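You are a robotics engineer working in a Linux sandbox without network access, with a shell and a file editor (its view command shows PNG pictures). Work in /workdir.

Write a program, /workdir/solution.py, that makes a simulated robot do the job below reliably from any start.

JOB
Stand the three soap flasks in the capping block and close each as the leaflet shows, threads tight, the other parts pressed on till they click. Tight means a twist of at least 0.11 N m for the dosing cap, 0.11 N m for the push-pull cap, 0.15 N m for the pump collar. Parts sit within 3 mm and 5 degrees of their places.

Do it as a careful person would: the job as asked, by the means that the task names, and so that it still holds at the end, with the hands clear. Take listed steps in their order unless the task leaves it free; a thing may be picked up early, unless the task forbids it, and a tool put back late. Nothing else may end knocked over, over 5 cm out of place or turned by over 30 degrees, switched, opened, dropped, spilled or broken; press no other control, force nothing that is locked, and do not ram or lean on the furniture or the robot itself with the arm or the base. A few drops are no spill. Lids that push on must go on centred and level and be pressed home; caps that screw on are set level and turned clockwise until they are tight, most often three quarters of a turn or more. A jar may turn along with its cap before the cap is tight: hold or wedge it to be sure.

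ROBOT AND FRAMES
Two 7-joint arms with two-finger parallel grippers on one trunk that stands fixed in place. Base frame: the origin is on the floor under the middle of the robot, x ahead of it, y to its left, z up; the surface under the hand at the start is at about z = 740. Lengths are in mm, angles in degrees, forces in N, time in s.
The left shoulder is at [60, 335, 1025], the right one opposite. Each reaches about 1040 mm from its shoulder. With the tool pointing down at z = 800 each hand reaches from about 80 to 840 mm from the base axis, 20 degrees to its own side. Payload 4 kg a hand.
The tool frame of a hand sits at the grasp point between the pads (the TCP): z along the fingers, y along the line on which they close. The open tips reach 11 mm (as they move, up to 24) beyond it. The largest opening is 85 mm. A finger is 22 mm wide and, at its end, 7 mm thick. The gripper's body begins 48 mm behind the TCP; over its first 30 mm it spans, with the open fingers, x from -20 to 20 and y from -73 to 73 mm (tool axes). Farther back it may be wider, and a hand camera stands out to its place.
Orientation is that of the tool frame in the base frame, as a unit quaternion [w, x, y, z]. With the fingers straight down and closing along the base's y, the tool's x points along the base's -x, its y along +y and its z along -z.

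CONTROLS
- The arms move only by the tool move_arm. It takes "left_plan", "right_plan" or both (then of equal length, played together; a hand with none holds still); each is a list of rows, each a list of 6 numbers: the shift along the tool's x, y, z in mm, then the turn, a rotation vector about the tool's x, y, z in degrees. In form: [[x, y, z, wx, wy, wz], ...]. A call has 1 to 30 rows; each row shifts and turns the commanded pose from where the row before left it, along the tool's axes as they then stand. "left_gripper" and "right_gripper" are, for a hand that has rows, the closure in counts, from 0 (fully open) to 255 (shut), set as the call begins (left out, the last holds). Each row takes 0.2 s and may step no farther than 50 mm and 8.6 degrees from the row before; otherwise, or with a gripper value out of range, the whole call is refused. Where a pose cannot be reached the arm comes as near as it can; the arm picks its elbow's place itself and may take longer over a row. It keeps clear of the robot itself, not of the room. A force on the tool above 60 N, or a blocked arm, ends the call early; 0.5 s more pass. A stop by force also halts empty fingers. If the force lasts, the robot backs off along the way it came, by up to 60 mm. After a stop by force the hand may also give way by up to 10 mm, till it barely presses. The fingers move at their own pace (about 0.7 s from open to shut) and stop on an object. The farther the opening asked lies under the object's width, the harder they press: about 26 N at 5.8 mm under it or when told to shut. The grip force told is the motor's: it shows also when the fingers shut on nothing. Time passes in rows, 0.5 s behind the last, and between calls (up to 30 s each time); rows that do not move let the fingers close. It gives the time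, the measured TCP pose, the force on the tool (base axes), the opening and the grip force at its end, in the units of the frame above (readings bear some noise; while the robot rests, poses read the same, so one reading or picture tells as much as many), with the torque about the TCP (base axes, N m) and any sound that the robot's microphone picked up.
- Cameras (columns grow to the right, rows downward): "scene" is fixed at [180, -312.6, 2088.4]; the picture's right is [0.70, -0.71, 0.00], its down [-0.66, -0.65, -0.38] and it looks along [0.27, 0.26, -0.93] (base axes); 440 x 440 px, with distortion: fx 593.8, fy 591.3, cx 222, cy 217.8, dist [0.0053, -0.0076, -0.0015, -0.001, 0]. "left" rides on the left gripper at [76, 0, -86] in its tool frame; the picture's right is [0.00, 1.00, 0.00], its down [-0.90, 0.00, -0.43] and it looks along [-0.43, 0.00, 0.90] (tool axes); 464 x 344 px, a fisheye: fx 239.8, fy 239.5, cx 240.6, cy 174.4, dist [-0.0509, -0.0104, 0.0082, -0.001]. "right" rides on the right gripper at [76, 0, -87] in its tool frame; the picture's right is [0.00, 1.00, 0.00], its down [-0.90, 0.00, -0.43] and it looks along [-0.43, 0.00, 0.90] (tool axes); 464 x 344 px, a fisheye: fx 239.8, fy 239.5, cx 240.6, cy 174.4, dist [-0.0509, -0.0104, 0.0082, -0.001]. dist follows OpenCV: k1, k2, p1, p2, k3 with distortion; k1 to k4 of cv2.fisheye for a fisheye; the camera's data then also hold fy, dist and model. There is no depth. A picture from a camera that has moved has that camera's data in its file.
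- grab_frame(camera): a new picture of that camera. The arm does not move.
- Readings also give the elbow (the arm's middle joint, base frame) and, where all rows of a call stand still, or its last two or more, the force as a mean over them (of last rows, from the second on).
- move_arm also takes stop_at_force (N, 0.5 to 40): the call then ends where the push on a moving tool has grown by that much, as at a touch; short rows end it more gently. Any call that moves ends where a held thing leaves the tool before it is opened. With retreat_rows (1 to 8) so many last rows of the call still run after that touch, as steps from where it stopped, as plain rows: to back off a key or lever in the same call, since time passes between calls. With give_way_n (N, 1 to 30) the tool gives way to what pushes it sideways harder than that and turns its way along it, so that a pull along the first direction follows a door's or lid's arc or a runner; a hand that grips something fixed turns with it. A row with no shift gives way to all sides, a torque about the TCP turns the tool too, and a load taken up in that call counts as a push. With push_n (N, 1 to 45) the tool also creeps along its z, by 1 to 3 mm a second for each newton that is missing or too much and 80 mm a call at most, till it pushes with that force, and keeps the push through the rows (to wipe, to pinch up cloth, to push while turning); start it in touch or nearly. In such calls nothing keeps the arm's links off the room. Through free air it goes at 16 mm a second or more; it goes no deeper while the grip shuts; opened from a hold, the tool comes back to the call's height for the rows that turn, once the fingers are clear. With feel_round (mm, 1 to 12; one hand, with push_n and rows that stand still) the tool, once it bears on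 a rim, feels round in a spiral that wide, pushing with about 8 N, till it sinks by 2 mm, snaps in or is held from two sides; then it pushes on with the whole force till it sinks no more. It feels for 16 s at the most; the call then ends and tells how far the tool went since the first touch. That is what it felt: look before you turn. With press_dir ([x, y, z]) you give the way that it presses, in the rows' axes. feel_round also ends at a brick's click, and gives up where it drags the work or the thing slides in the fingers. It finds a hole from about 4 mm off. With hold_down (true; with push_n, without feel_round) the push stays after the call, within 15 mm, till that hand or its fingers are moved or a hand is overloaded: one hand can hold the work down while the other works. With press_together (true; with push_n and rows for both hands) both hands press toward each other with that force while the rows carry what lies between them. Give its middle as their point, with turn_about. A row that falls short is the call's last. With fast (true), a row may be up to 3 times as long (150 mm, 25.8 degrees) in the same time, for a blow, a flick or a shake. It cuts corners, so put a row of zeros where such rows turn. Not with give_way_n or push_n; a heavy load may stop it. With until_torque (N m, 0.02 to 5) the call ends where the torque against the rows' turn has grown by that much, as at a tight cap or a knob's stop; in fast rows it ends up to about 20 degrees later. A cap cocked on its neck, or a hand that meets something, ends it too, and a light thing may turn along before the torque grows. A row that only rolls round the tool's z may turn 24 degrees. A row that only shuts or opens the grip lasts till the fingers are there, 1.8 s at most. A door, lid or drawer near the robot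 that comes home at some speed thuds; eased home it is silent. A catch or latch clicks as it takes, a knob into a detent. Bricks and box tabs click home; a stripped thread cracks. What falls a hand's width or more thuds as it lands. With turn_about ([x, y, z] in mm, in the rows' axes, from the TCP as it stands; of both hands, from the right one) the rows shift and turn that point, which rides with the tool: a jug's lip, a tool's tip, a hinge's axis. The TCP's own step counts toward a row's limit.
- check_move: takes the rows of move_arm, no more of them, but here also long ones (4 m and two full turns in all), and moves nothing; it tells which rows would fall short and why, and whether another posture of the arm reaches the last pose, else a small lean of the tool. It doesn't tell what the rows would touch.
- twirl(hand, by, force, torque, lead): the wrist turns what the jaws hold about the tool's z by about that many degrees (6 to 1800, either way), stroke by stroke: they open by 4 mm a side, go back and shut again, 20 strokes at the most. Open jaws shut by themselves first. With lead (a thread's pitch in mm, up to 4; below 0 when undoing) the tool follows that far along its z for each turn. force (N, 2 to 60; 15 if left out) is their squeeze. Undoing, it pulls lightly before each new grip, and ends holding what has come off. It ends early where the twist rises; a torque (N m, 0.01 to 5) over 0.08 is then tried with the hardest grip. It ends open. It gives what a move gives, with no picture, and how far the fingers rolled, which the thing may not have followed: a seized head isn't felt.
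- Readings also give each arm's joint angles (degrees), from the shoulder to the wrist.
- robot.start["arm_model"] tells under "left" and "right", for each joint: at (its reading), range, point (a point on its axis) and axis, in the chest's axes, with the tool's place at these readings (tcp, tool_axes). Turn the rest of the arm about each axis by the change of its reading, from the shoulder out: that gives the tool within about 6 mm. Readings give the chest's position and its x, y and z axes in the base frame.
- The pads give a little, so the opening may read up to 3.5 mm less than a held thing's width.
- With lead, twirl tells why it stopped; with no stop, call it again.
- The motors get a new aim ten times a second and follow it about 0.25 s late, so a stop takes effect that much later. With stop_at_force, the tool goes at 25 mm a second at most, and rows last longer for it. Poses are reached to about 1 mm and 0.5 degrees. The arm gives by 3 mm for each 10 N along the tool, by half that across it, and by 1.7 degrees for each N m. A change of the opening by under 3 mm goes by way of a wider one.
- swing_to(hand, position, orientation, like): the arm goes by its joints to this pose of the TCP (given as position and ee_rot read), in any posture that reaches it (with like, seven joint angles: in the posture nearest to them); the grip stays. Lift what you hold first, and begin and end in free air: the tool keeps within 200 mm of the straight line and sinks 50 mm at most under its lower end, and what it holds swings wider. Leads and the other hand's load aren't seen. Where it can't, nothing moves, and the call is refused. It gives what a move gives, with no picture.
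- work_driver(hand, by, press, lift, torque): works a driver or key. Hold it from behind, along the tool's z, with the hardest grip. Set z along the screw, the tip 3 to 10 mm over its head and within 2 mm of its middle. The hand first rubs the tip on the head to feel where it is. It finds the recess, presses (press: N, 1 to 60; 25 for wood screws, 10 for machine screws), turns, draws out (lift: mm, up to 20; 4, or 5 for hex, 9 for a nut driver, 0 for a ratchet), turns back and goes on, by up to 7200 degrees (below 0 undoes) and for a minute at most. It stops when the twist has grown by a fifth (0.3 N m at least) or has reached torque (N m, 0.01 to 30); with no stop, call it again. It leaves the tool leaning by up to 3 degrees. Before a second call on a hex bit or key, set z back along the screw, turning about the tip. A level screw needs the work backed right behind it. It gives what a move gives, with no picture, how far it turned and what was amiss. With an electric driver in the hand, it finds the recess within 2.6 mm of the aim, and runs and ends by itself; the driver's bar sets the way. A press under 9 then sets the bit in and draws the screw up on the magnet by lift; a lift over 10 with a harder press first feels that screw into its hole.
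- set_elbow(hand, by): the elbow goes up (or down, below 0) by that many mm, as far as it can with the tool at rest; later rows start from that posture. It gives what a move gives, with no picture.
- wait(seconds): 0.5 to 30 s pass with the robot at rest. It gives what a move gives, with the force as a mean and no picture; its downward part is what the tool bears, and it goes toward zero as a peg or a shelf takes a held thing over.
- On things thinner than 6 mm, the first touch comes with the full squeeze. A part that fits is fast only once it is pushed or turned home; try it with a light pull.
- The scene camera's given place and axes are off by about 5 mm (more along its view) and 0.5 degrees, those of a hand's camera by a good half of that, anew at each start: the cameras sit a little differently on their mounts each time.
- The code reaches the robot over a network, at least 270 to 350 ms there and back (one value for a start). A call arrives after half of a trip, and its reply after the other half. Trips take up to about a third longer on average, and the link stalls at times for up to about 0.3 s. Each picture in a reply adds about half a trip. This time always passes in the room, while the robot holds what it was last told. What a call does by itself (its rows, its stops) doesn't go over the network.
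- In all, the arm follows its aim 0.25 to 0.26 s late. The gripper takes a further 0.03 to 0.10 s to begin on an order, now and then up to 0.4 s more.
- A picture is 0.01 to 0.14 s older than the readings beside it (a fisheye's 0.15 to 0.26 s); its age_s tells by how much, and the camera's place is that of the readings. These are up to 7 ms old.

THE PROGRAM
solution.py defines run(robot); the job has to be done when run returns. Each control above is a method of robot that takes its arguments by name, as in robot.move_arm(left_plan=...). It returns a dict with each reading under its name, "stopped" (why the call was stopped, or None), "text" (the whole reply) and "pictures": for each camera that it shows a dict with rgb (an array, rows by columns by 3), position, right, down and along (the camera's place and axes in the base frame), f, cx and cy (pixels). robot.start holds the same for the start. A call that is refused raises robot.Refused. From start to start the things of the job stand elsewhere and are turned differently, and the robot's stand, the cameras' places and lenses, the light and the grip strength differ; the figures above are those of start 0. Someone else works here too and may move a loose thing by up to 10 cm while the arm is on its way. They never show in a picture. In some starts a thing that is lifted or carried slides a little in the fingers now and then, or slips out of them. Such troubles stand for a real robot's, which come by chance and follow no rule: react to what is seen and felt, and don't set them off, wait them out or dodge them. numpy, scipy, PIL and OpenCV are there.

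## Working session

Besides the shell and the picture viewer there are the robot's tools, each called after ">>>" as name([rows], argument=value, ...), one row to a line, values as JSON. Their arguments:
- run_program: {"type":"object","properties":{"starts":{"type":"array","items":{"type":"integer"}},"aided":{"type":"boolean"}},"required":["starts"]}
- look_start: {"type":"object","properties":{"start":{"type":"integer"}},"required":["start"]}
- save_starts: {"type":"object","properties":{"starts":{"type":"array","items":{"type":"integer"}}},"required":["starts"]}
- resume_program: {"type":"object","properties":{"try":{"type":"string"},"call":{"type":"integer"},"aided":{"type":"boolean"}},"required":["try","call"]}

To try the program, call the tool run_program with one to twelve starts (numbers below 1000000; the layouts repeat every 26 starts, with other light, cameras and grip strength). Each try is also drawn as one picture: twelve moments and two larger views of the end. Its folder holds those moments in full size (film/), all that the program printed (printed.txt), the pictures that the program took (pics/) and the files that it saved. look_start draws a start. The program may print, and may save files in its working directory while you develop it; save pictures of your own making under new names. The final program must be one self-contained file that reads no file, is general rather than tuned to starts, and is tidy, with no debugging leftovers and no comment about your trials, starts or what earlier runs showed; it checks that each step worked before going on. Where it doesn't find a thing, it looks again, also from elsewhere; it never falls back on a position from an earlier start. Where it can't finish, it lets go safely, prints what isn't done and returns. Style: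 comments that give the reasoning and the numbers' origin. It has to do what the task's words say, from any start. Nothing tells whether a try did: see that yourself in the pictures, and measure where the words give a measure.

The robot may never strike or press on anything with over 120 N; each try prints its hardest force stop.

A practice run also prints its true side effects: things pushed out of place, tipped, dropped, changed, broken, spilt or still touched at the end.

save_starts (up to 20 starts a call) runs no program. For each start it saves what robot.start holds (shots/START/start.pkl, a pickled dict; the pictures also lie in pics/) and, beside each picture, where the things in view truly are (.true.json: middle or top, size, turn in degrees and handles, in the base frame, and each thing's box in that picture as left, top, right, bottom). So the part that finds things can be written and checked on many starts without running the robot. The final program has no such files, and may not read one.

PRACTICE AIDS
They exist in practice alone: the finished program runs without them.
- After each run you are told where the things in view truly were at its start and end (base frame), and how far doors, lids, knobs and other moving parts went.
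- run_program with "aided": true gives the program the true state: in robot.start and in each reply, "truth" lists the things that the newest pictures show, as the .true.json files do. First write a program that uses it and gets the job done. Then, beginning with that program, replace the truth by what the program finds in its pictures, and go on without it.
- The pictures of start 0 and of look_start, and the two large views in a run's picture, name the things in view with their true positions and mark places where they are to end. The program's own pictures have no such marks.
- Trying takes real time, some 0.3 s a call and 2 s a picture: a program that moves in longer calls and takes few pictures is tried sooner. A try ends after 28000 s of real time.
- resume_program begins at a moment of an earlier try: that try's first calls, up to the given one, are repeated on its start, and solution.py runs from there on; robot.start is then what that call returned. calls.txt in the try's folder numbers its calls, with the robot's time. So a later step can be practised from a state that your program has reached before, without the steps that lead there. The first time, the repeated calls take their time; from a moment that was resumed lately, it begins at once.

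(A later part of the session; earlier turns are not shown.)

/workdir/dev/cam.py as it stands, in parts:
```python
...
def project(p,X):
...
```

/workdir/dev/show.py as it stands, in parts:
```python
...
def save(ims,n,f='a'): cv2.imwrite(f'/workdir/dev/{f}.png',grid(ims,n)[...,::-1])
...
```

```bash
cd /workdir && cat > dev/data.py <<'EOF'
import pickle,glob,re,numpy as np,sys
sys.path.insert(0,'/workdir/dev')
from cam import *
SHORT={'laundry soap flask':'blue','dish soap flask':'green','hand soap flask':'pink','pump body':'pump','pouring insert':'insert','dosing cap':'dosing','push-pull cap':'cap','push-pull nozzle':'nozzle','dust cover':'cover','pump collar':'collar','pump head':'head','closure board':'board','closure leaflet':'leaflet'}
def survey(s):
    f=[f for f in glob.glob(f'/workdir/runs/0*_start{s}/log.pkl') if 18<=int(re.search(r'runs/(\d+)',f).group(1))<=20][0]
    L=pickle.load(open(f,'rb'));T={}
    for l in L:
        for t in l[4] or []: T[SHORT[t['name']]]=t
    return L,T
EOF
python - <<'EOF'
import sys;sys.path.insert(0,'dev')
from data import *
np.set_printoptions(precision=2,suppress=True,linewidth=170)
g=np.stack(np.meshgrid(np.arange(330,950,10),np.arange(-450,550,10),[740]),-1).reshape(-1,3)
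C={}
for s in range(26):
    L,T=survey(s);row={}
    for n,c,p,r,_ in L:
        uv=project(p,g).round().astype(int);H,W=p['rgb'].shape[:2]
        ok=(uv[:,0]>40)&(uv[:,0]<W-40)&(uv[:,1]>0)&(uv[:,1]<(H if c=='scene' else 210))
        px=p['rgb'][uv[ok,1],uv[ok,0]].astype(float)+1
        cast=np.median(px/px.mean(1,keepdims=True),0);v=np.median(px.mean(1))
        row.setdefault(c,[]).append(np.r_[cast[0]/cast[1],cast[2]/cast[1],v])
        if c=='scene': continue
        for k,t in T.items():
            if k in('board','leaflet'): continue
            X=np.array(t['centre'])+[0,0,{'pump':50,'head':8,'blue':15,'green':15,'pink':15}.get(k,3)]
            u=project(p,X).round().astype(int)
            if 40<u[0]<W-40 and 3<u[1]<200 and np.linalg.norm(X-p['position'])<520:
                C.setdefault(k,[]).append(p['rgb'][u[1]-2:u[1]+3,u[0]-2:u[0]+3].reshape(-1,3).mean(0)/cast/v)
        if 'board' in T:
            X=np.r_[T['board']['centre'][:2],750];u=project(p,X).round().astype(int)
            if 40<u[0]<W-40 and 3<u[1]<200: C.setdefault('wood',[]).append(p['rgb'][u[1],u[0]]/cast/v)
    if s<9: print(s,*[(c,np.mean(v,0),np.std(v,0)) for c,v in row.items() if c!='scene'])
for k,v in C.items():
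    hsv=cv2.cvtColor(np.array(v,'f4')[None],cv2.COLOR_RGB2HSV)[0]
    if k in('pink','dosing'): hsv[:,0]=(hsv[:,0]+180)%360-180
    print(k,len(v),'H',np.percentile(hsv[:,0],[3,20,50,80,97]).round(),'S',np.percentile(hsv[:,1],[3,20,50,80,97]),'V',np.percentile(hsv[:,2],[3,20,50,80,97]))
EOF
```

```text
0 ('right', array([  1.11,   0.86, 116.27]), array([0.  , 0.  , 6.73])) ('left', array([  1.07,   0.87, 122.33]), array([0.01, 0.01, 5.1 ]))
1 ('right', array([  1.06,   0.9 , 122.47]), array([0.  , 0.  , 3.36])) ('left', array([  1.07,   0.89, 123.53]), array([0.  , 0.  , 5.65]))
2 ('right', array([  1.1 ,   0.87, 119.53]), array([0. , 0. , 3.3])) ('left', array([  1.12,   0.84, 153.87]), array([0.  , 0.  , 6.96]))
3 ('right', array([  1.03,   0.86, 145.87]), array([0.  , 0.  , 3.59])) ('left', array([  1.09,   0.87, 153.07]), array([0.  , 0.  , 3.42]))
4 ('right', array([  1.05,   0.92, 139.33]), array([0.  , 0.  , 4.19])) ('left', array([  1.05,   0.96, 130.47]), array([0.  , 0.  , 6.41]))
5 ('right', array([  1.05,   0.91, 117.53]), array([0.  , 0.  , 4.13])) ('left', array([  1.05,   0.9 , 130.8 ]), array([0.  , 0.  , 9.68]))
6 ('right', array([  1.08,   0.87, 121.53]), array([0.  , 0.  , 2.66])) ('left', array([  1.05,   0.87, 121.4 ]), array([0.  , 0.  , 2.89]))
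7 ('right', array([  1.04,   0.89, 126.2 ]), array([0.  , 0.  , 9.53])) ('left', array([  1.06,   0.89, 143.67]), array([0.  , 0.  , 8.15]))
8 ('right', array([  1.04,   0.93, 111.1 ]), array([ 0.  ,  0.  , 10.53])) ('left', array([  1.05,   0.93, 138.73]), array([0.  , 0.  , 5.77]))
cap 113 H [41. 45. 46. 47. 49.] S [0.57 0.78 0.85 0.9  0.95] V [1.06 1.23 1.37 1.46 1.61]
nozzle 112 H [218. 218. 219. 220. 226.] S [0.28 0.56 0.65 0.7  0.72] V [0.83 1.06 1.19 1.3  1.49]
cover 122 H [140. 143. 144. 146. 148.] S [0.37 0.41 0.43 0.44 0.45] V [1.11 1.19 1.25 1.32 1.54]
collar 117 H [  4.  38. 221. 256. 340.] S [0.01 0.02 0.04 0.06 0.26] V [0.09 0.2  0.28 0.37 0.66]
head 109 H [ 18. 205. 220. 234. 346.] S [0.01 0.01 0.03 0.07 0.12] V [1.12 1.43 1.57 1.74 1.9 ]
wood 128 H [ 29.  32.  33.  34. 357.] S [0.4  0.45 0.47 0.49 0.85] V [0.9  1.21 1.27 1.31 1.54]
blue 112 H [209. 215. 217. 218. 219.] S [0.4  0.45 0.56 0.63 0.83] V [1.06 1.21 1.31 1.41 1.52]
green 109 H [120. 123. 126. 129. 133.] S [0.28 0.33 0.44 0.5  0.63] V [0.92 1.   1.08 1.2  1.34]
pink 110 H [-26. -21. -18. -17. -14.] S [0.31 0.37 0.48 0.54 0.56] V [1.27 1.34 1.4  1.48 1.58]
insert 128 H [20. 22. 24. 25. 27.] S [0.61 0.72 0.79 0.83 0.89] V [0.89 1.01 1.09 1.23 1.38]
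pump 64 H [ 19.  37. 220. 232. 307.] S [0.01 0.01 0.02 0.04 0.06] V [0.94 1.19 1.41 1.6  1.75]
dosing 105 H [-5. -3. -3. -2. -2.] S [0.43 0.76 0.82 0.84 0.85] V [1.26 1.42 1.53 1.61 1.7 ]
```

```bash
mkdir -p /workdir/src && cd /workdir && cat > src/a_head.py <<'EOF'
"""Stand three soap flasks in the capping block and close them as the leaflet shows.

Lengths are in mm, angles in degrees, forces in N, torques in N m.
"""
import cv2
import numpy as np
from scipy.optimize import least_squares
from scipy.spatial.transform import Rotation

# ---------------------------------------------------------------- geometry

UP = np.array([0.0, 0.0, 1.0])
EYE = np.eye(3)
DOWN = np.diag([-1.0, 1.0, -1.0])  # fingers down, closing along the base's y


def turn(vector):
    """Rotation matrix of a rotation vector in degrees."""
    return cv2.Rodrigues(np.radians(np.array(vector, float)))[0]


def turn_vector(R):
    return Rotation.from_matrix(R).as_rotvec(degrees=True)


def yawed(angle):
    return turn([0, 0, angle])


def tool(yaw, lean=0.0):
    """Hand pointing down. With yaw 0 its camera is on the robot's side; lean > 0 lifts the camera."""
    return yawed(yaw) @ turn([0, lean, 0]) @ DOWN


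def unit(v):
    return v / (np.linalg.norm(v, axis=-1, keepdims=True) + 1e-12)


def wrap(angle):
    return (np.asarray(angle) + 180) % 360 - 180


def heading(v):
    return float(np.degrees(np.arctan2(v[1], v[0])))


def angle_between(a, b):
    return float(np.degrees(np.arccos(np.clip(unit(a) @ unit(b), -1, 1))))


def ramp(x, zero, one):
    return np.clip((x - zero) / (one - zero), 0, 1)


def corners(low, high):
    return np.array([[x, y, z] for x in (low[0], high[0]) for y in (low[1], high[1]) for z in (low[2], high[2])], float)


def box_distance(X, low, high):
    q = np.abs(X - (np.add(low, high)) / 2) - np.subtract(high, low) / 2
    return np.linalg.norm(np.maximum(q, 0), axis=-1) + np.minimum(q.max(-1), 0)

EOF
cat > src/b_things.py <<'EOF'

# ---------------------------------------------------------------- the things

TABLE = 740.0  # height of the bench top, from the task


class Shape:
    """A solid as a union of convex pieces. Its origin is the middle of its base, z is its axis."""

    def __init__(self, colour, pieces):
        self.colour = colour
        self.pieces = pieces
        self.points = np.vstack(pieces)
        self.height = self.points[:, 2].max()
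        self.radius = np.hypot(self.points[:, 0], self.points[:, 1]).max()


def rings(*sections, at=(0, 0)):
    """Convex piece spanned by circles, each given as (height, radius)."""
    a = np.radians(np.arange(0, 360, 15))
    return np.vstack([np.c_[at[0] + r * np.cos(a), at[1] + r * np.sin(a), np.full(len(a), h)] for h, r in sections])


def ovals(*sections):
    """Convex piece spanned by superellipses, each given as (height, half length, half width, exponent)."""
    a = np.radians(np.arange(5, 360, 10))
    c, s = np.cos(a), np.sin(a)
    return np.vstack([np.c_[x * np.sign(c) * np.abs(c) ** (2 / n), y * np.sign(s) * np.abs(s) ** (2 / n),
                            np.full(len(a), h)] for h, x, y, n in sections])


def flask_shape(colour, neck):
    body = ovals((0, 26, 17, 3.5), (83, 26, 17, 3.5), (94, 22, 15.5, 3), (103, neck, neck, 2))
    return Shape(colour, [body, rings((103, neck), (120, neck))])


SPOUT = rings((0, 3.5), (32, 3.5)) @ turn([0, 90, 0]).T + [0, 0, 20]
SHAPES = {
    'blue flask': flask_shape('blue', 14),
    'green flask': flask_shape('green', 11),
    'pink flask': flask_shape('pink', 11),
    'insert': Shape('orange', [rings((0, 10.5), (9, 10.5)), rings((9, 13.3), (11, 13.3)), rings((11, 8), (27, 8))]),
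    'dosing cap': Shape('red', [rings((0, 18), (40, 18))]),
    'push-pull cap': Shape('yellow', [rings((0, 15.5), (17, 15.5)), rings((17, 10.5), (21, 10.5)), rings((21, 4.7), (36, 4.7))]),
    'nozzle': Shape('navy', [rings((0, 9), (18, 9))]),
    'dust cover': Shape('mint', [rings((0, 14), (29, 14))]),
    'collar': Shape('black', [rings((0, 16.2), (18, 16.2))]),
    'pump head': Shape('white', [rings((16, 13), (24, 13)), SPOUT]),
    'pump': Shape('white', [rings((85, 12.5), (87, 12.5)), rings((87, 7), (102, 7)), rings((102, 4), (116, 4))]),
    'tube': Shape('black', [rings((0, 10), (88, 10))]),
    'ring': Shape('black', [rings((0, 15), (12, 15))]),
    'board': Shape('wood', [corners((-105, -100, 0), (105, 100, 10))]),
    'block': Shape('block', [corners((-35, -126, 0), (35, 126, 36))]),
    'leaflet': Shape('paper', [np.array([[x, y, z] for y in (-210, 210) for x, z in ((0, 0), (140, 265))], float)]),
}
FLASKS = ('blue flask', 'green flask', 'pink flask')
PARTS = ('insert', 'dosing cap', 'push-pull cap', 'nozzle', 'dust cover', 'collar', 'pump head')


class Thing:
    def __init__(self, name, p, R=EYE):
        self.name, self.shape = name, SHAPES[name]
        self.p, self.R = np.array(p, float), np.array(R, float)
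        self.match = 0.0  # how well its outline agreed with the pictures, 0 to 1

    def moved(self, p=None, R=None):
        return Thing(self.name, self.p if p is None else p, self.R if R is None else R)

    def at(self, local):
        return np.asarray(local, float) @ self.R.T + self.p

    @property
    def middle(self):
        return self.at([0, 0, self.shape.height / 2])

    @property
    def tilt(self):
        return angle_between(self.R[:, 2], UP)

    def distance(self, X):
        """Signed distance of the points X from the thing's hull."""
        L = (X - self.p) @ self.R
        return box_distance(L, self.shape.points.min(0), self.shape.points.max(0))

EOF
cat > src/c_vision.py <<'EOF'

# ---------------------------------------------------------------- pictures

def tip_reach(opening):
    """How far the fingertips stand beyond the TCP; the linkage draws them back as it opens."""
    return float(np.interp(opening, [18, 32, 45, 58, 72, 85], [24, 23.3, 22, 19.7, 16.2, 11]))


def finger_boxes(opening):
    """Pad, backing and knuckle of both fingers, as (low, high) corners in the tool frame."""
    w, tip = opening / 2, tip_reach(opening)
    right = [((-11, w, tip - 38), (11, w + 7.5, tip)),
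             ((-11, w, tip - 40), (11, w + 13, tip - 7)),
             ((-15, w, tip - 58), (15, w + 30, tip - 38))]
    return right + [((a[0], -b[1], a[2]), (b[0], -a[1], b[2])) for a, b in right]


# Hue, its tolerance and the saturation at the rim of each plastic, once the bench is balanced to grey.
COLOURS = {'blue': (216, 16, 0.17), 'green': (125, 12, 0.15), 'pink': (341, 11, 0.15),
           'orange': (22, 7, 0.55), 'red': (357, 9, 0.40), 'yellow': (47, 8, 0.48),
           'navy': (220, 18, 0.30), 'mint': (146, 11, 0.20), 'wood': (32, 9, 0.25)}


class Camera:
    """A hand's camera: its lens, its colour cast and the correction of its mounting."""

    def __init__(self, picture):
        self.focal = np.array([picture['f'], picture['fy']])
        self.centre = np.array([picture['cx'], picture['cy']])
        self.dist = np.array(picture['dist'], float)
        self.cast = np.ones(3)
        self.mount = np.zeros(6)  # shift and turn in the camera's own axes
        rows, columns = picture['rgb'].shape[:2]
        uv = (np.dstack(np.meshgrid(np.arange(columns), np.arange(rows))) - self.centre) / self.focal
        radius = np.linalg.norm(uv, axis=2)
        angles = np.linspace(0, 1.5, 300)
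        off_axis = np.interp(radius, self.bent(angles), angles)
        self.rays = np.dstack([unit(uv) * np.sin(off_axis)[..., None], np.cos(off_axis)])
        self.lit = radius < 0.97  # the fisheye's corners are black

    def bent(self, angle):
        return angle * np.polyval(np.r_[self.dist[::-1], 1], angle ** 2)

    def pixels(self, local):
        angle = np.minimum(np.arctan2(np.hypot(local[..., 0], local[..., 1]), local[..., 2]), 1.4)
        return self.centre + self.focal * unit(local[..., :2]) * self.bent(angle)[..., None]


class View:
    """One picture of a hand's camera, with the pose and the opening that the hand had."""

    def __init__(self, camera, picture, hand_p, hand_R, opening):
        self.camera, self.rgb = camera, picture['rgb'].astype(np.float32)
        self.given_p = np.array(picture['position'], float)
        self.given_R = np.c_[picture['right'], picture['down'], picture['along']]
        self.hand_p, self.hand_R, self.opening = hand_p, hand_R, opening
        self.maps = {}
        self.clear = camera.lit & ~self.gripper_mask()

    def pose(self, mount=None):
        mount = self.camera.mount if mount is None else mount
        return self.given_p + self.given_R @ mount[:3], self.given_R @ turn(mount[3:])

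    def pixels(self, X):
        p, R = self.pose()
        return self.camera.pixels((X - p) @ R)

    def gripper_mask(self):
        # 1.5 mm of margin for the mounting error; the linkage runs from the knuckles to the palm.
        boxes = [corners(np.subtract(a, 1.5), np.add(b, 1.5)) for a, b in finger_boxes(self.opening)]
        w, z = self.opening / 2, tip_reach(self.opening) - 42
        for side in (1, -1):
            knuckle, root = corners((-21, w - 8, z - 10), (21, w + 32, z)), corners((-21, 0, -85), (21, 76, -62))
            boxes.append(np.vstack([knuckle, root]) * [1, side, 1])
        boxes.append(corners((-38, -40, -105), (38, 40, -68)))
        mask = np.zeros(self.rgb.shape[:2], np.uint8)
        for box in boxes:
            # Midpoints too, since the fisheye bends straight edges.
            points = ((box[:, None] + box[None]) / 2).reshape(-1, 3) @ self.hand_R.T + self.hand_p
            cv2.fillConvexPoly(mask, cv2.convexHull(self.pixels(points).round().astype(np.int32)), 1)
        return mask > 0

    def sample(self, image, X):
        """The image's values where the points X appear, and whether they are in plain sight."""
        u, v = np.moveaxis(self.pixels(X).round().astype(int), -1, 0)
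        rows, columns = self.clear.shape
        inside = (u >= 0) & (u < columns) & (v >= 0) & (v < rows)
        u, v = np.clip(u, 0, columns - 1), np.clip(v, 0, rows - 1)
        return image[v, u], inside & self.clear[v, u]

    def likeness(self, colour):
        """For each pixel, from 0 to 1: how much it looks like that colour."""
        if 'hsv' not in self.maps:
            self.maps['hsv'] = cv2.split(cv2.cvtColor(self.rgb / self.camera.cast.astype(np.float32), cv2.COLOR_RGB2HSV))
        if colour not in self.maps:
            hue, saturation, value = self.maps['hsv']
            if colour in COLOURS:
                middle, tolerance, rim = COLOURS[colour]
                like = ramp(np.abs(wrap(hue - middle)), 1.3 * tolerance, 0.7 * tolerance)
                like *= ramp(saturation, rim - 0.1, rim + 0.1) * ramp(value, 15, 30)
            elif colour == 'block':
                like = ramp(saturation, 0.15, 0.35)
            elif colour == 'paper':
                hue, saturation, _ = cv2.split(cv2.cvtColor(
                    cv2.GaussianBlur(self.rgb, (0, 0), 1.5) / self.camera.cast.astype(np.float32), cv2.COLOR_RGB2HSV))
                like = ramp(saturation, 0.03, 0.06) * ramp(saturation, 0.26, 0.18) * ramp(np.abs(wrap(hue - 55)), 35, 25)
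            else:
                # Black and white are told by the brightness against the surroundings, as the arm's shadow halves it.
                ratio = value / self.surroundings(value)
                like = ramp(ratio, 0.75, 0.45) if colour == 'black' else ramp(ratio, 1.1, 1.35)
                like *= ramp(saturation, 0.4, 0.25) if colour == 'black' else ramp(saturation, 0.25, 0.12)
            self.maps[colour] = like.astype(np.float32)
        return self.maps[colour]

    def surroundings(self, value):
        small = np.where(self.clear, value, np.median(value[self.clear]))[::4, ::4]
        small = cv2.medianBlur(np.clip(small, 1, 255).astype(np.uint8), 21)
        return cv2.resize(small, value.shape[::-1]).astype(np.float32)


BENCH_X, BENCH_Y, CELL = np.arange(280, 1080, 4.0), np.arange(-600, 680, 4.0), 4.0


def bench_plane(z):
    return np.stack(np.broadcast_arrays(BENCH_X[:, None], BENCH_Y[None], z), -1).astype(float)


def balance(camera, views):
    """The bench is grey and fills most of the survey, so its median colour is the camera's cast."""
    seen = [view.sample(view.rgb, bench_plane(TABLE)[10:-30:3, 35:-30:3]) for view in views]
    colours = np.vstack([rgb[ok] for rgb, ok in seen]) + 1
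    camera.cast = np.median(colours / colours.mean(1, keepdims=True), 0)


def vote(views, colour, z):
    """Map of the bench at height z: the share of the views that show the colour there."""
    plane = bench_plane(z)
    total, count = 0.0, 0.5
    for view in views:
        like, ok = view.sample(view.likeness(colour), plane)
        total, count = total + like * ok, count + ok
    return (total / count).astype(np.float32)


def peaks(score, count, apart):
    score, found = score.copy(), []
    for _ in range(count):
        i, j = np.unravel_index(np.argmax(score), score.shape)
        found.append((float(score[i, j]), np.array([BENCH_X[i], BENCH_Y[j]])))
        cv2.circle(score, (int(j), int(i)), int(apart / CELL), -9, -1)
    return found


def slab_score(votes, half_x, half_y, yaw, shift=0.0, border=16):
    """Mean vote within a turned rectangle less the mean vote in a border round it."""
    n = int((np.hypot(half_x + abs(shift), half_y) + border) / CELL) + 1
    grid = np.stack(np.broadcast_arrays(*np.ogrid[-n:n + 1, -n:n + 1], 0), -1) * CELL @ yawed(yaw)
    outside = np.maximum(np.abs(grid[..., 0] - shift) - half_x, np.abs(grid[..., 1]) - half_y)
    inner, outer = outside <= 0, (outside > 0) & (outside <= border)
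    return cv2.filter2D(votes, -1, inner / inner.sum() - outer / outer.sum(), borderType=cv2.BORDER_CONSTANT)


class Outline:
    """The pixels of one view that lie near a thing's outline, in mm on a plane through the thing."""

    def __init__(self, view, thing, softness, others=()):
        camera = view.camera
        self.view, (self.eye, R) = view, view.pose()
        sight = thing.at(thing.shape.points.mean(0)) - self.eye
        self.range, along = np.linalg.norm(sight), unit(sight)
        across = unit(np.cross(R[:, 1], along))
        self.axes = np.c_[across, np.cross(along, across), along]
        self.pixel = self.range / camera.focal[0]
        self.soft = max(softness, 0.7 * self.pixel)
        self.usable = False
        points = thing.at(thing.shape.points)
        if np.min(unit(points - self.eye) @ along) < 0.3 or along @ R[:, 2] < 0.45:
            return
        uv = view.pixels(np.vstack([points, (points + points[::-1]) / 2]))
        margin = 5 * self.soft / self.pixel + 0.1 * np.ptp(uv, axis=0).max()
        low, high = np.maximum(uv.min(0) - margin, 0).astype(int), np.maximum(uv.max(0) + margin, 0).astype(int)
        stride = int(1 + np.sqrt(np.prod(high - low) / 12000))
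        window = np.s_[low[1]:high[1]:stride, low[0]:high[0]:stride]
        clear = view.clear[window]
        rays, like = camera.rays[window][clear] @ R.T, view.likeness(thing.shape.colour)[window][clear]
        self.xy = self.flat(rays)
        distance = self.distance(thing)
        band = np.flatnonzero(np.abs(distance) < 4 * self.soft)
        if len(band) > 600:
            band = band[np.linspace(0, len(band) - 1, 600).astype(int)]
        if others and len(band):
            steps = np.arange(self.range - 200, self.range - 4, 6.0)
            path = self.eye + rays[band, None] * steps[:, None]
            band = band[np.min([other.distance(path).min(1) for other in others], 0) > 1]
        self.xy, self.like, distance = self.xy[band], like[band], distance[band]
        if len(band) < 25:
            return
        # Only an outline that is seen on at least half of its round tells where the thing is.
        sectors = (np.arctan2(self.xy[:, 1], self.xy[:, 0]) * 6 / np.pi // 1)[distance > 0]
        self.share = len(set(sectors)) / 12
        self.usable = self.share >= 0.5 and np.sum(distance < 0) > 8

    def flat(self, directions):
        local = directions @ self.axes
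        return local[:, :2] * (self.range / np.maximum(local[:, 2:], 1e-3))

    def distance(self, thing):
        """Signed distance of the pixels from the thing's silhouette."""
        nearest = np.inf
        for piece in thing.shape.pieces:
            points = self.flat(thing.at(piece) - self.eye)
            hull = points[cv2.convexHull(points.astype(np.float32), returnPoints=False)[:, 0]]
            normals = unit(np.roll(hull, -1, 0) - hull)[:, ::-1] * [1, -1]
            nearest = np.minimum(nearest, (self.xy @ normals.T - np.sum(normals * hull, 1)).max(1))
        return nearest

    def residual(self, thing, grown=0.0):
        cover = 0.5 - 0.5 * np.tanh((self.distance(thing) - grown * self.pixel) / (2 * self.soft))
        # This weight makes one view worth about a third of a pixel, on the scale of the priors.
        return (cover - self.like) * np.sqrt(500 * self.share / len(cover))

    def match(self, thing):
        """The colour's share just inside the outline less its share just outside."""
        distance = self.distance(thing)
        inside, outside = distance < -0.5 * self.soft, distance > 0.5 * self.soft
        return self.like[inside].mean() - self.like[outside].mean() if inside.any() and outside.any() else 0.0


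def fit(thing, views, spread, others=(), softness=(2.0, 0.0), axes=EYE):
    """Move the thing till its outline agrees with the views.

    spread: how far it may plausibly shift along and turn about the given axes; 0 holds it fast.
    """
    spread = np.array(spread, float)
    free = np.flatnonzero(spread)
    pivot = thing.middle

    def placed(x):
        change = np.zeros(6)
        change[free] = x[:-1]
        Q = turn(axes @ change[3:])
        return thing.moved(pivot + axes @ change[:3] + Q @ (thing.p - pivot), Q @ thing.R)

    # The last unknown is how much blur and the colour threshold swell the outline, in pixels.
    x, scale, outlines = np.zeros(len(free) + 1), np.r_[spread[free], 0.3], []
    for soft in softness:
        outlines = [o for o in (Outline(view, placed(x), soft, others) for view in views) if o.usable]
        if not outlines:
            return thing.moved()

        def residual(x):
            guess = placed(x)
            return np.concatenate([o.residual(guess, x[-1]) for o in outlines] + [x / scale])

        for _ in range(8):
            r = residual(x)
            J = np.stack([(residual(x + step) - r) / 0.1 for step in 0.1 * np.eye(len(x))], 1)
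            step = -np.linalg.solve(J.T @ J, J.T @ r)
            x = x + step * min(1, 8 / (np.abs(step).max() + 1e-9))
            if np.abs(step).max() < 0.05 + 0.1 * soft:
                break
    result = placed(x)
    result.match = float(sum(o.match(result) * o.share for o in outlines) / (sum(o.share for o in outlines) + 0.1))
    return result

EOF
cat > dev/vis.py <<'EOF'
import sys;sys.path.insert(0,'/workdir/dev')
from data import *
import show,time,os
exec(''.join(open(f'/workdir/src/{f}.py').read() for f in ('a_head','b_things','c_vision')))
np.set_printoptions(precision=2,suppress=True,linewidth=170)
NAME={'blue':'blue flask','green':'green flask','pink':'pink flask','pump':'pump','insert':'insert','dosing':'dosing cap','cap':'push-pull cap','nozzle':'nozzle','cover':'dust cover','collar':'collar','head':'pump head','board':'board','leaflet':'leaflet'}
def qR(q): return Rotation.from_quat([q[1],q[2],q[3],q[0]]).as_matrix()
def mkviews(L,cams=None,bal=True):
    cams=cams or {};V=[]
    for n,c,p,r,T in L:
        if c=='scene': continue
        if c not in cams: cams[c]=Camera(p)
        v=View(cams[c],p,np.array(r[c+'_position']),qR(r[c+'_ee_rot']),r[c+'_gripper_width']);v.name=n;v.hand=c;v.truth={NAME[SHORT[t['name']]]:t for t in T or []};V.append(v)
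    if bal:
        for c in cams: balance(cams[c],[v for v in V if v.hand==c])
    return V,cams
def true_thing(n,t):
    c=np.array(t['centre'],float);R=yawed(t['yaw'])
    if n=='pump head': R=yawed(t['yaw']-90); c=c-R@[9.5,0,0]
    if n=='board': return Thing(n,[c[0],c[1],740],yawed(t['yaw']+90))
    if n=='leaflet': R=yawed(t['yaw']+90); return Thing(n,np.r_[c[:2],740]-R@[96,0,0],R)
    return Thing(n,np.r_[c[:2],t['foot_top_z'][0]],R)
def load(s):
    L,T=survey(s);V,cams=mkviews(L)
    return V,cams,{NAME[k]:t for k,t in T.items()}
def crop(v,t,half=None,n=150,mode='rgb',draw=True):
    o=Outline(v,t,0);half=half or 0.75*max(t.shape.height,2*t.shape.radius)
    g=np.linspace(-half,half,n);X,Y=np.meshgrid(g,g)
    P=o.eye+np.dstack([X,Y,np.full_like(X,o.range)])@o.axes.T
    uv=v.pixels(P).astype('f4')
    src=v.rgb/v.camera.cast if mode=='rgb' else np.dstack([v.likeness(t.shape.colour)*255]*3)
    src=src*np.where(v.clear,1,0.6)[...,None]+np.where(v.clear,0,1)[...,None]*np.array([0,0,50])
    im=np.clip(cv2.remap(src.astype('f4'),uv[...,0],uv[...,1],cv2.INTER_CUBIC),0,255).astype('u1')
    if draw:
        o.xy=np.c_[X.ravel(),Y.ravel()];d=o.distance(t).reshape(n,n)
        im[(np.abs(d)<half/n)&((np.add(*np.indices((n,n)))//3)%2==0)]=(255,0,255)
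    return im
EOF
cd dev && python - <<'EOF'
from vis import *
V,cams,T=load(2)
ims=[]
for v in (V[2],V[7]):
    ims.append(np.clip(v.rgb/v.camera.cast*np.where(v.clear,1,0.6)[...,None]+np.where(v.clear,0,1)[...,None]*np.array([0,0,70]),0,255).astype('u1'))
    ims.append((np.dstack([v.likeness('white'),v.likeness('black'),v.likeness('paper')])*255).astype('u1'))
    ims.append((np.dstack([np.maximum(v.likeness('orange'),v.likeness('wood')*.4),v.likeness('mint')+v.likeness('yellow')+v.likeness('green')*.5+v.likeness('wood')*.3,v.likeness('blue')+v.likeness('pink')*.5]).clip(0,1)*255).astype('u1'))
show.save(ims,3)
EOF
```

```text
(no output)
```

View /workdir/dev/a.png

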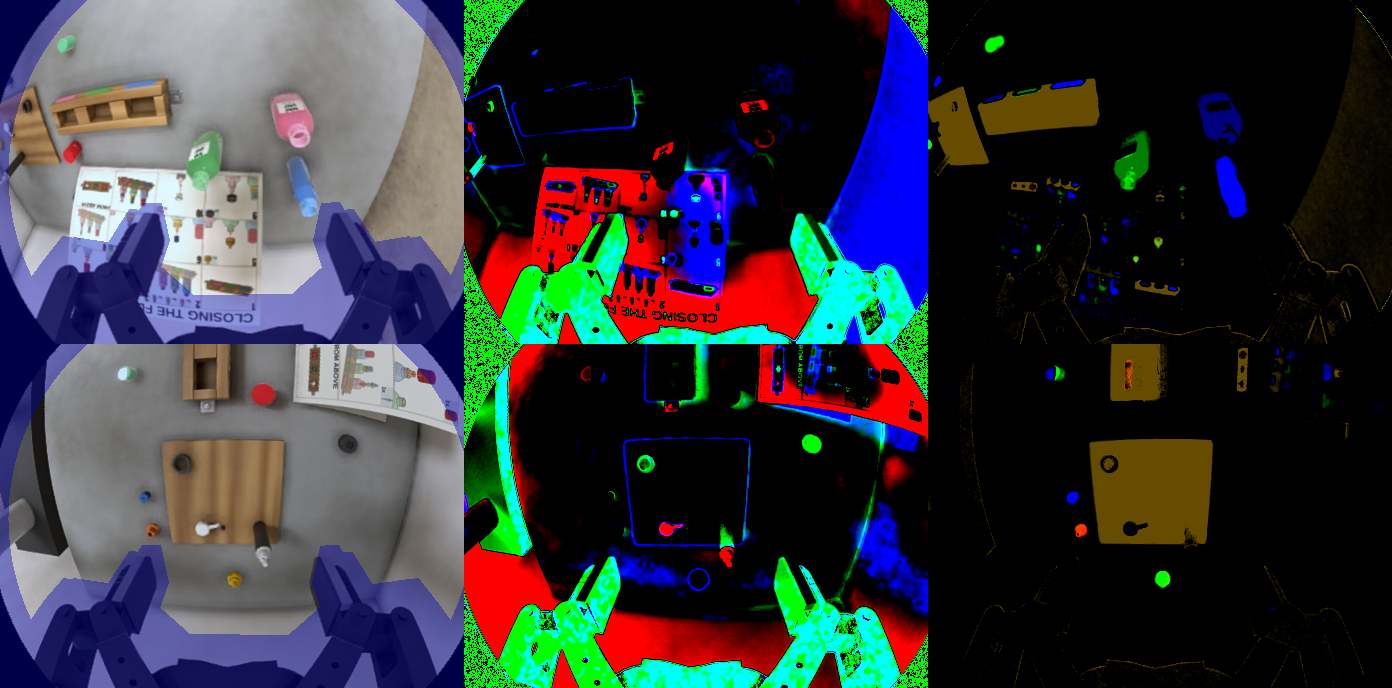

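```bash
cd /workdir/dev && python - <<'EOF'
from vis import *
acc={z:[] for z in (750,762)};n=0;lf=[]
for s in range(26):
    V,cams,T=load(s)
    if 'leaflet' in T: lf.append(s)
    if s==0: print(T['board'],T.get('leaflet'))
    b=true_thing('board',T['board'])
    for v in V:
        if v.name in('right0','right1','right2'):
            for z in acc:
                g=np.arange(120,-120,-.5);X,Y=np.meshgrid(g,g,indexing='ij')
                rgb,ok=v.sample(v.rgb/v.camera.cast,b.at(np.dstack([X,Y,np.full_like(X,z-740)])))
                acc[z].append(np.where(ok[...,None],rgb,np.nan).astype('f2'))
print(lf)
ims=[]
for z in acc:
    im=np.nan_to_num(np.nanmean(np.array(acc[z]),0,dtype='f4')).clip(0,255).astype('u1')
    im[::40,::4]=255;im[::4,::40]=255;ims.append(im)
show.save(ims,2)
EOF
```

```text
{'name': 'closure board', 'centre': [633.0, -197.0, 789.0], 'size': [200.0, 210.0, 98.0], 'yaw': -90.0, 'tilt': 0, 'foot_top_z': [740.0, 838.0]} {'name': 'closure leaflet', 'centre': [870.0, 46.0, 873.0], 'size': [420.0, 193.0, 265.0], 'yaw': -92.0, 'tilt': 0, 'foot_top_z': [740.0, 1005.0]}
[0, 1, 2, 3, 4, 5, 6, 7, 8, 9, 10, 11, 12, 13, 14, 15, 16, 17, 18, 19, 20, 21, 22, 23, 24, 25]
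```

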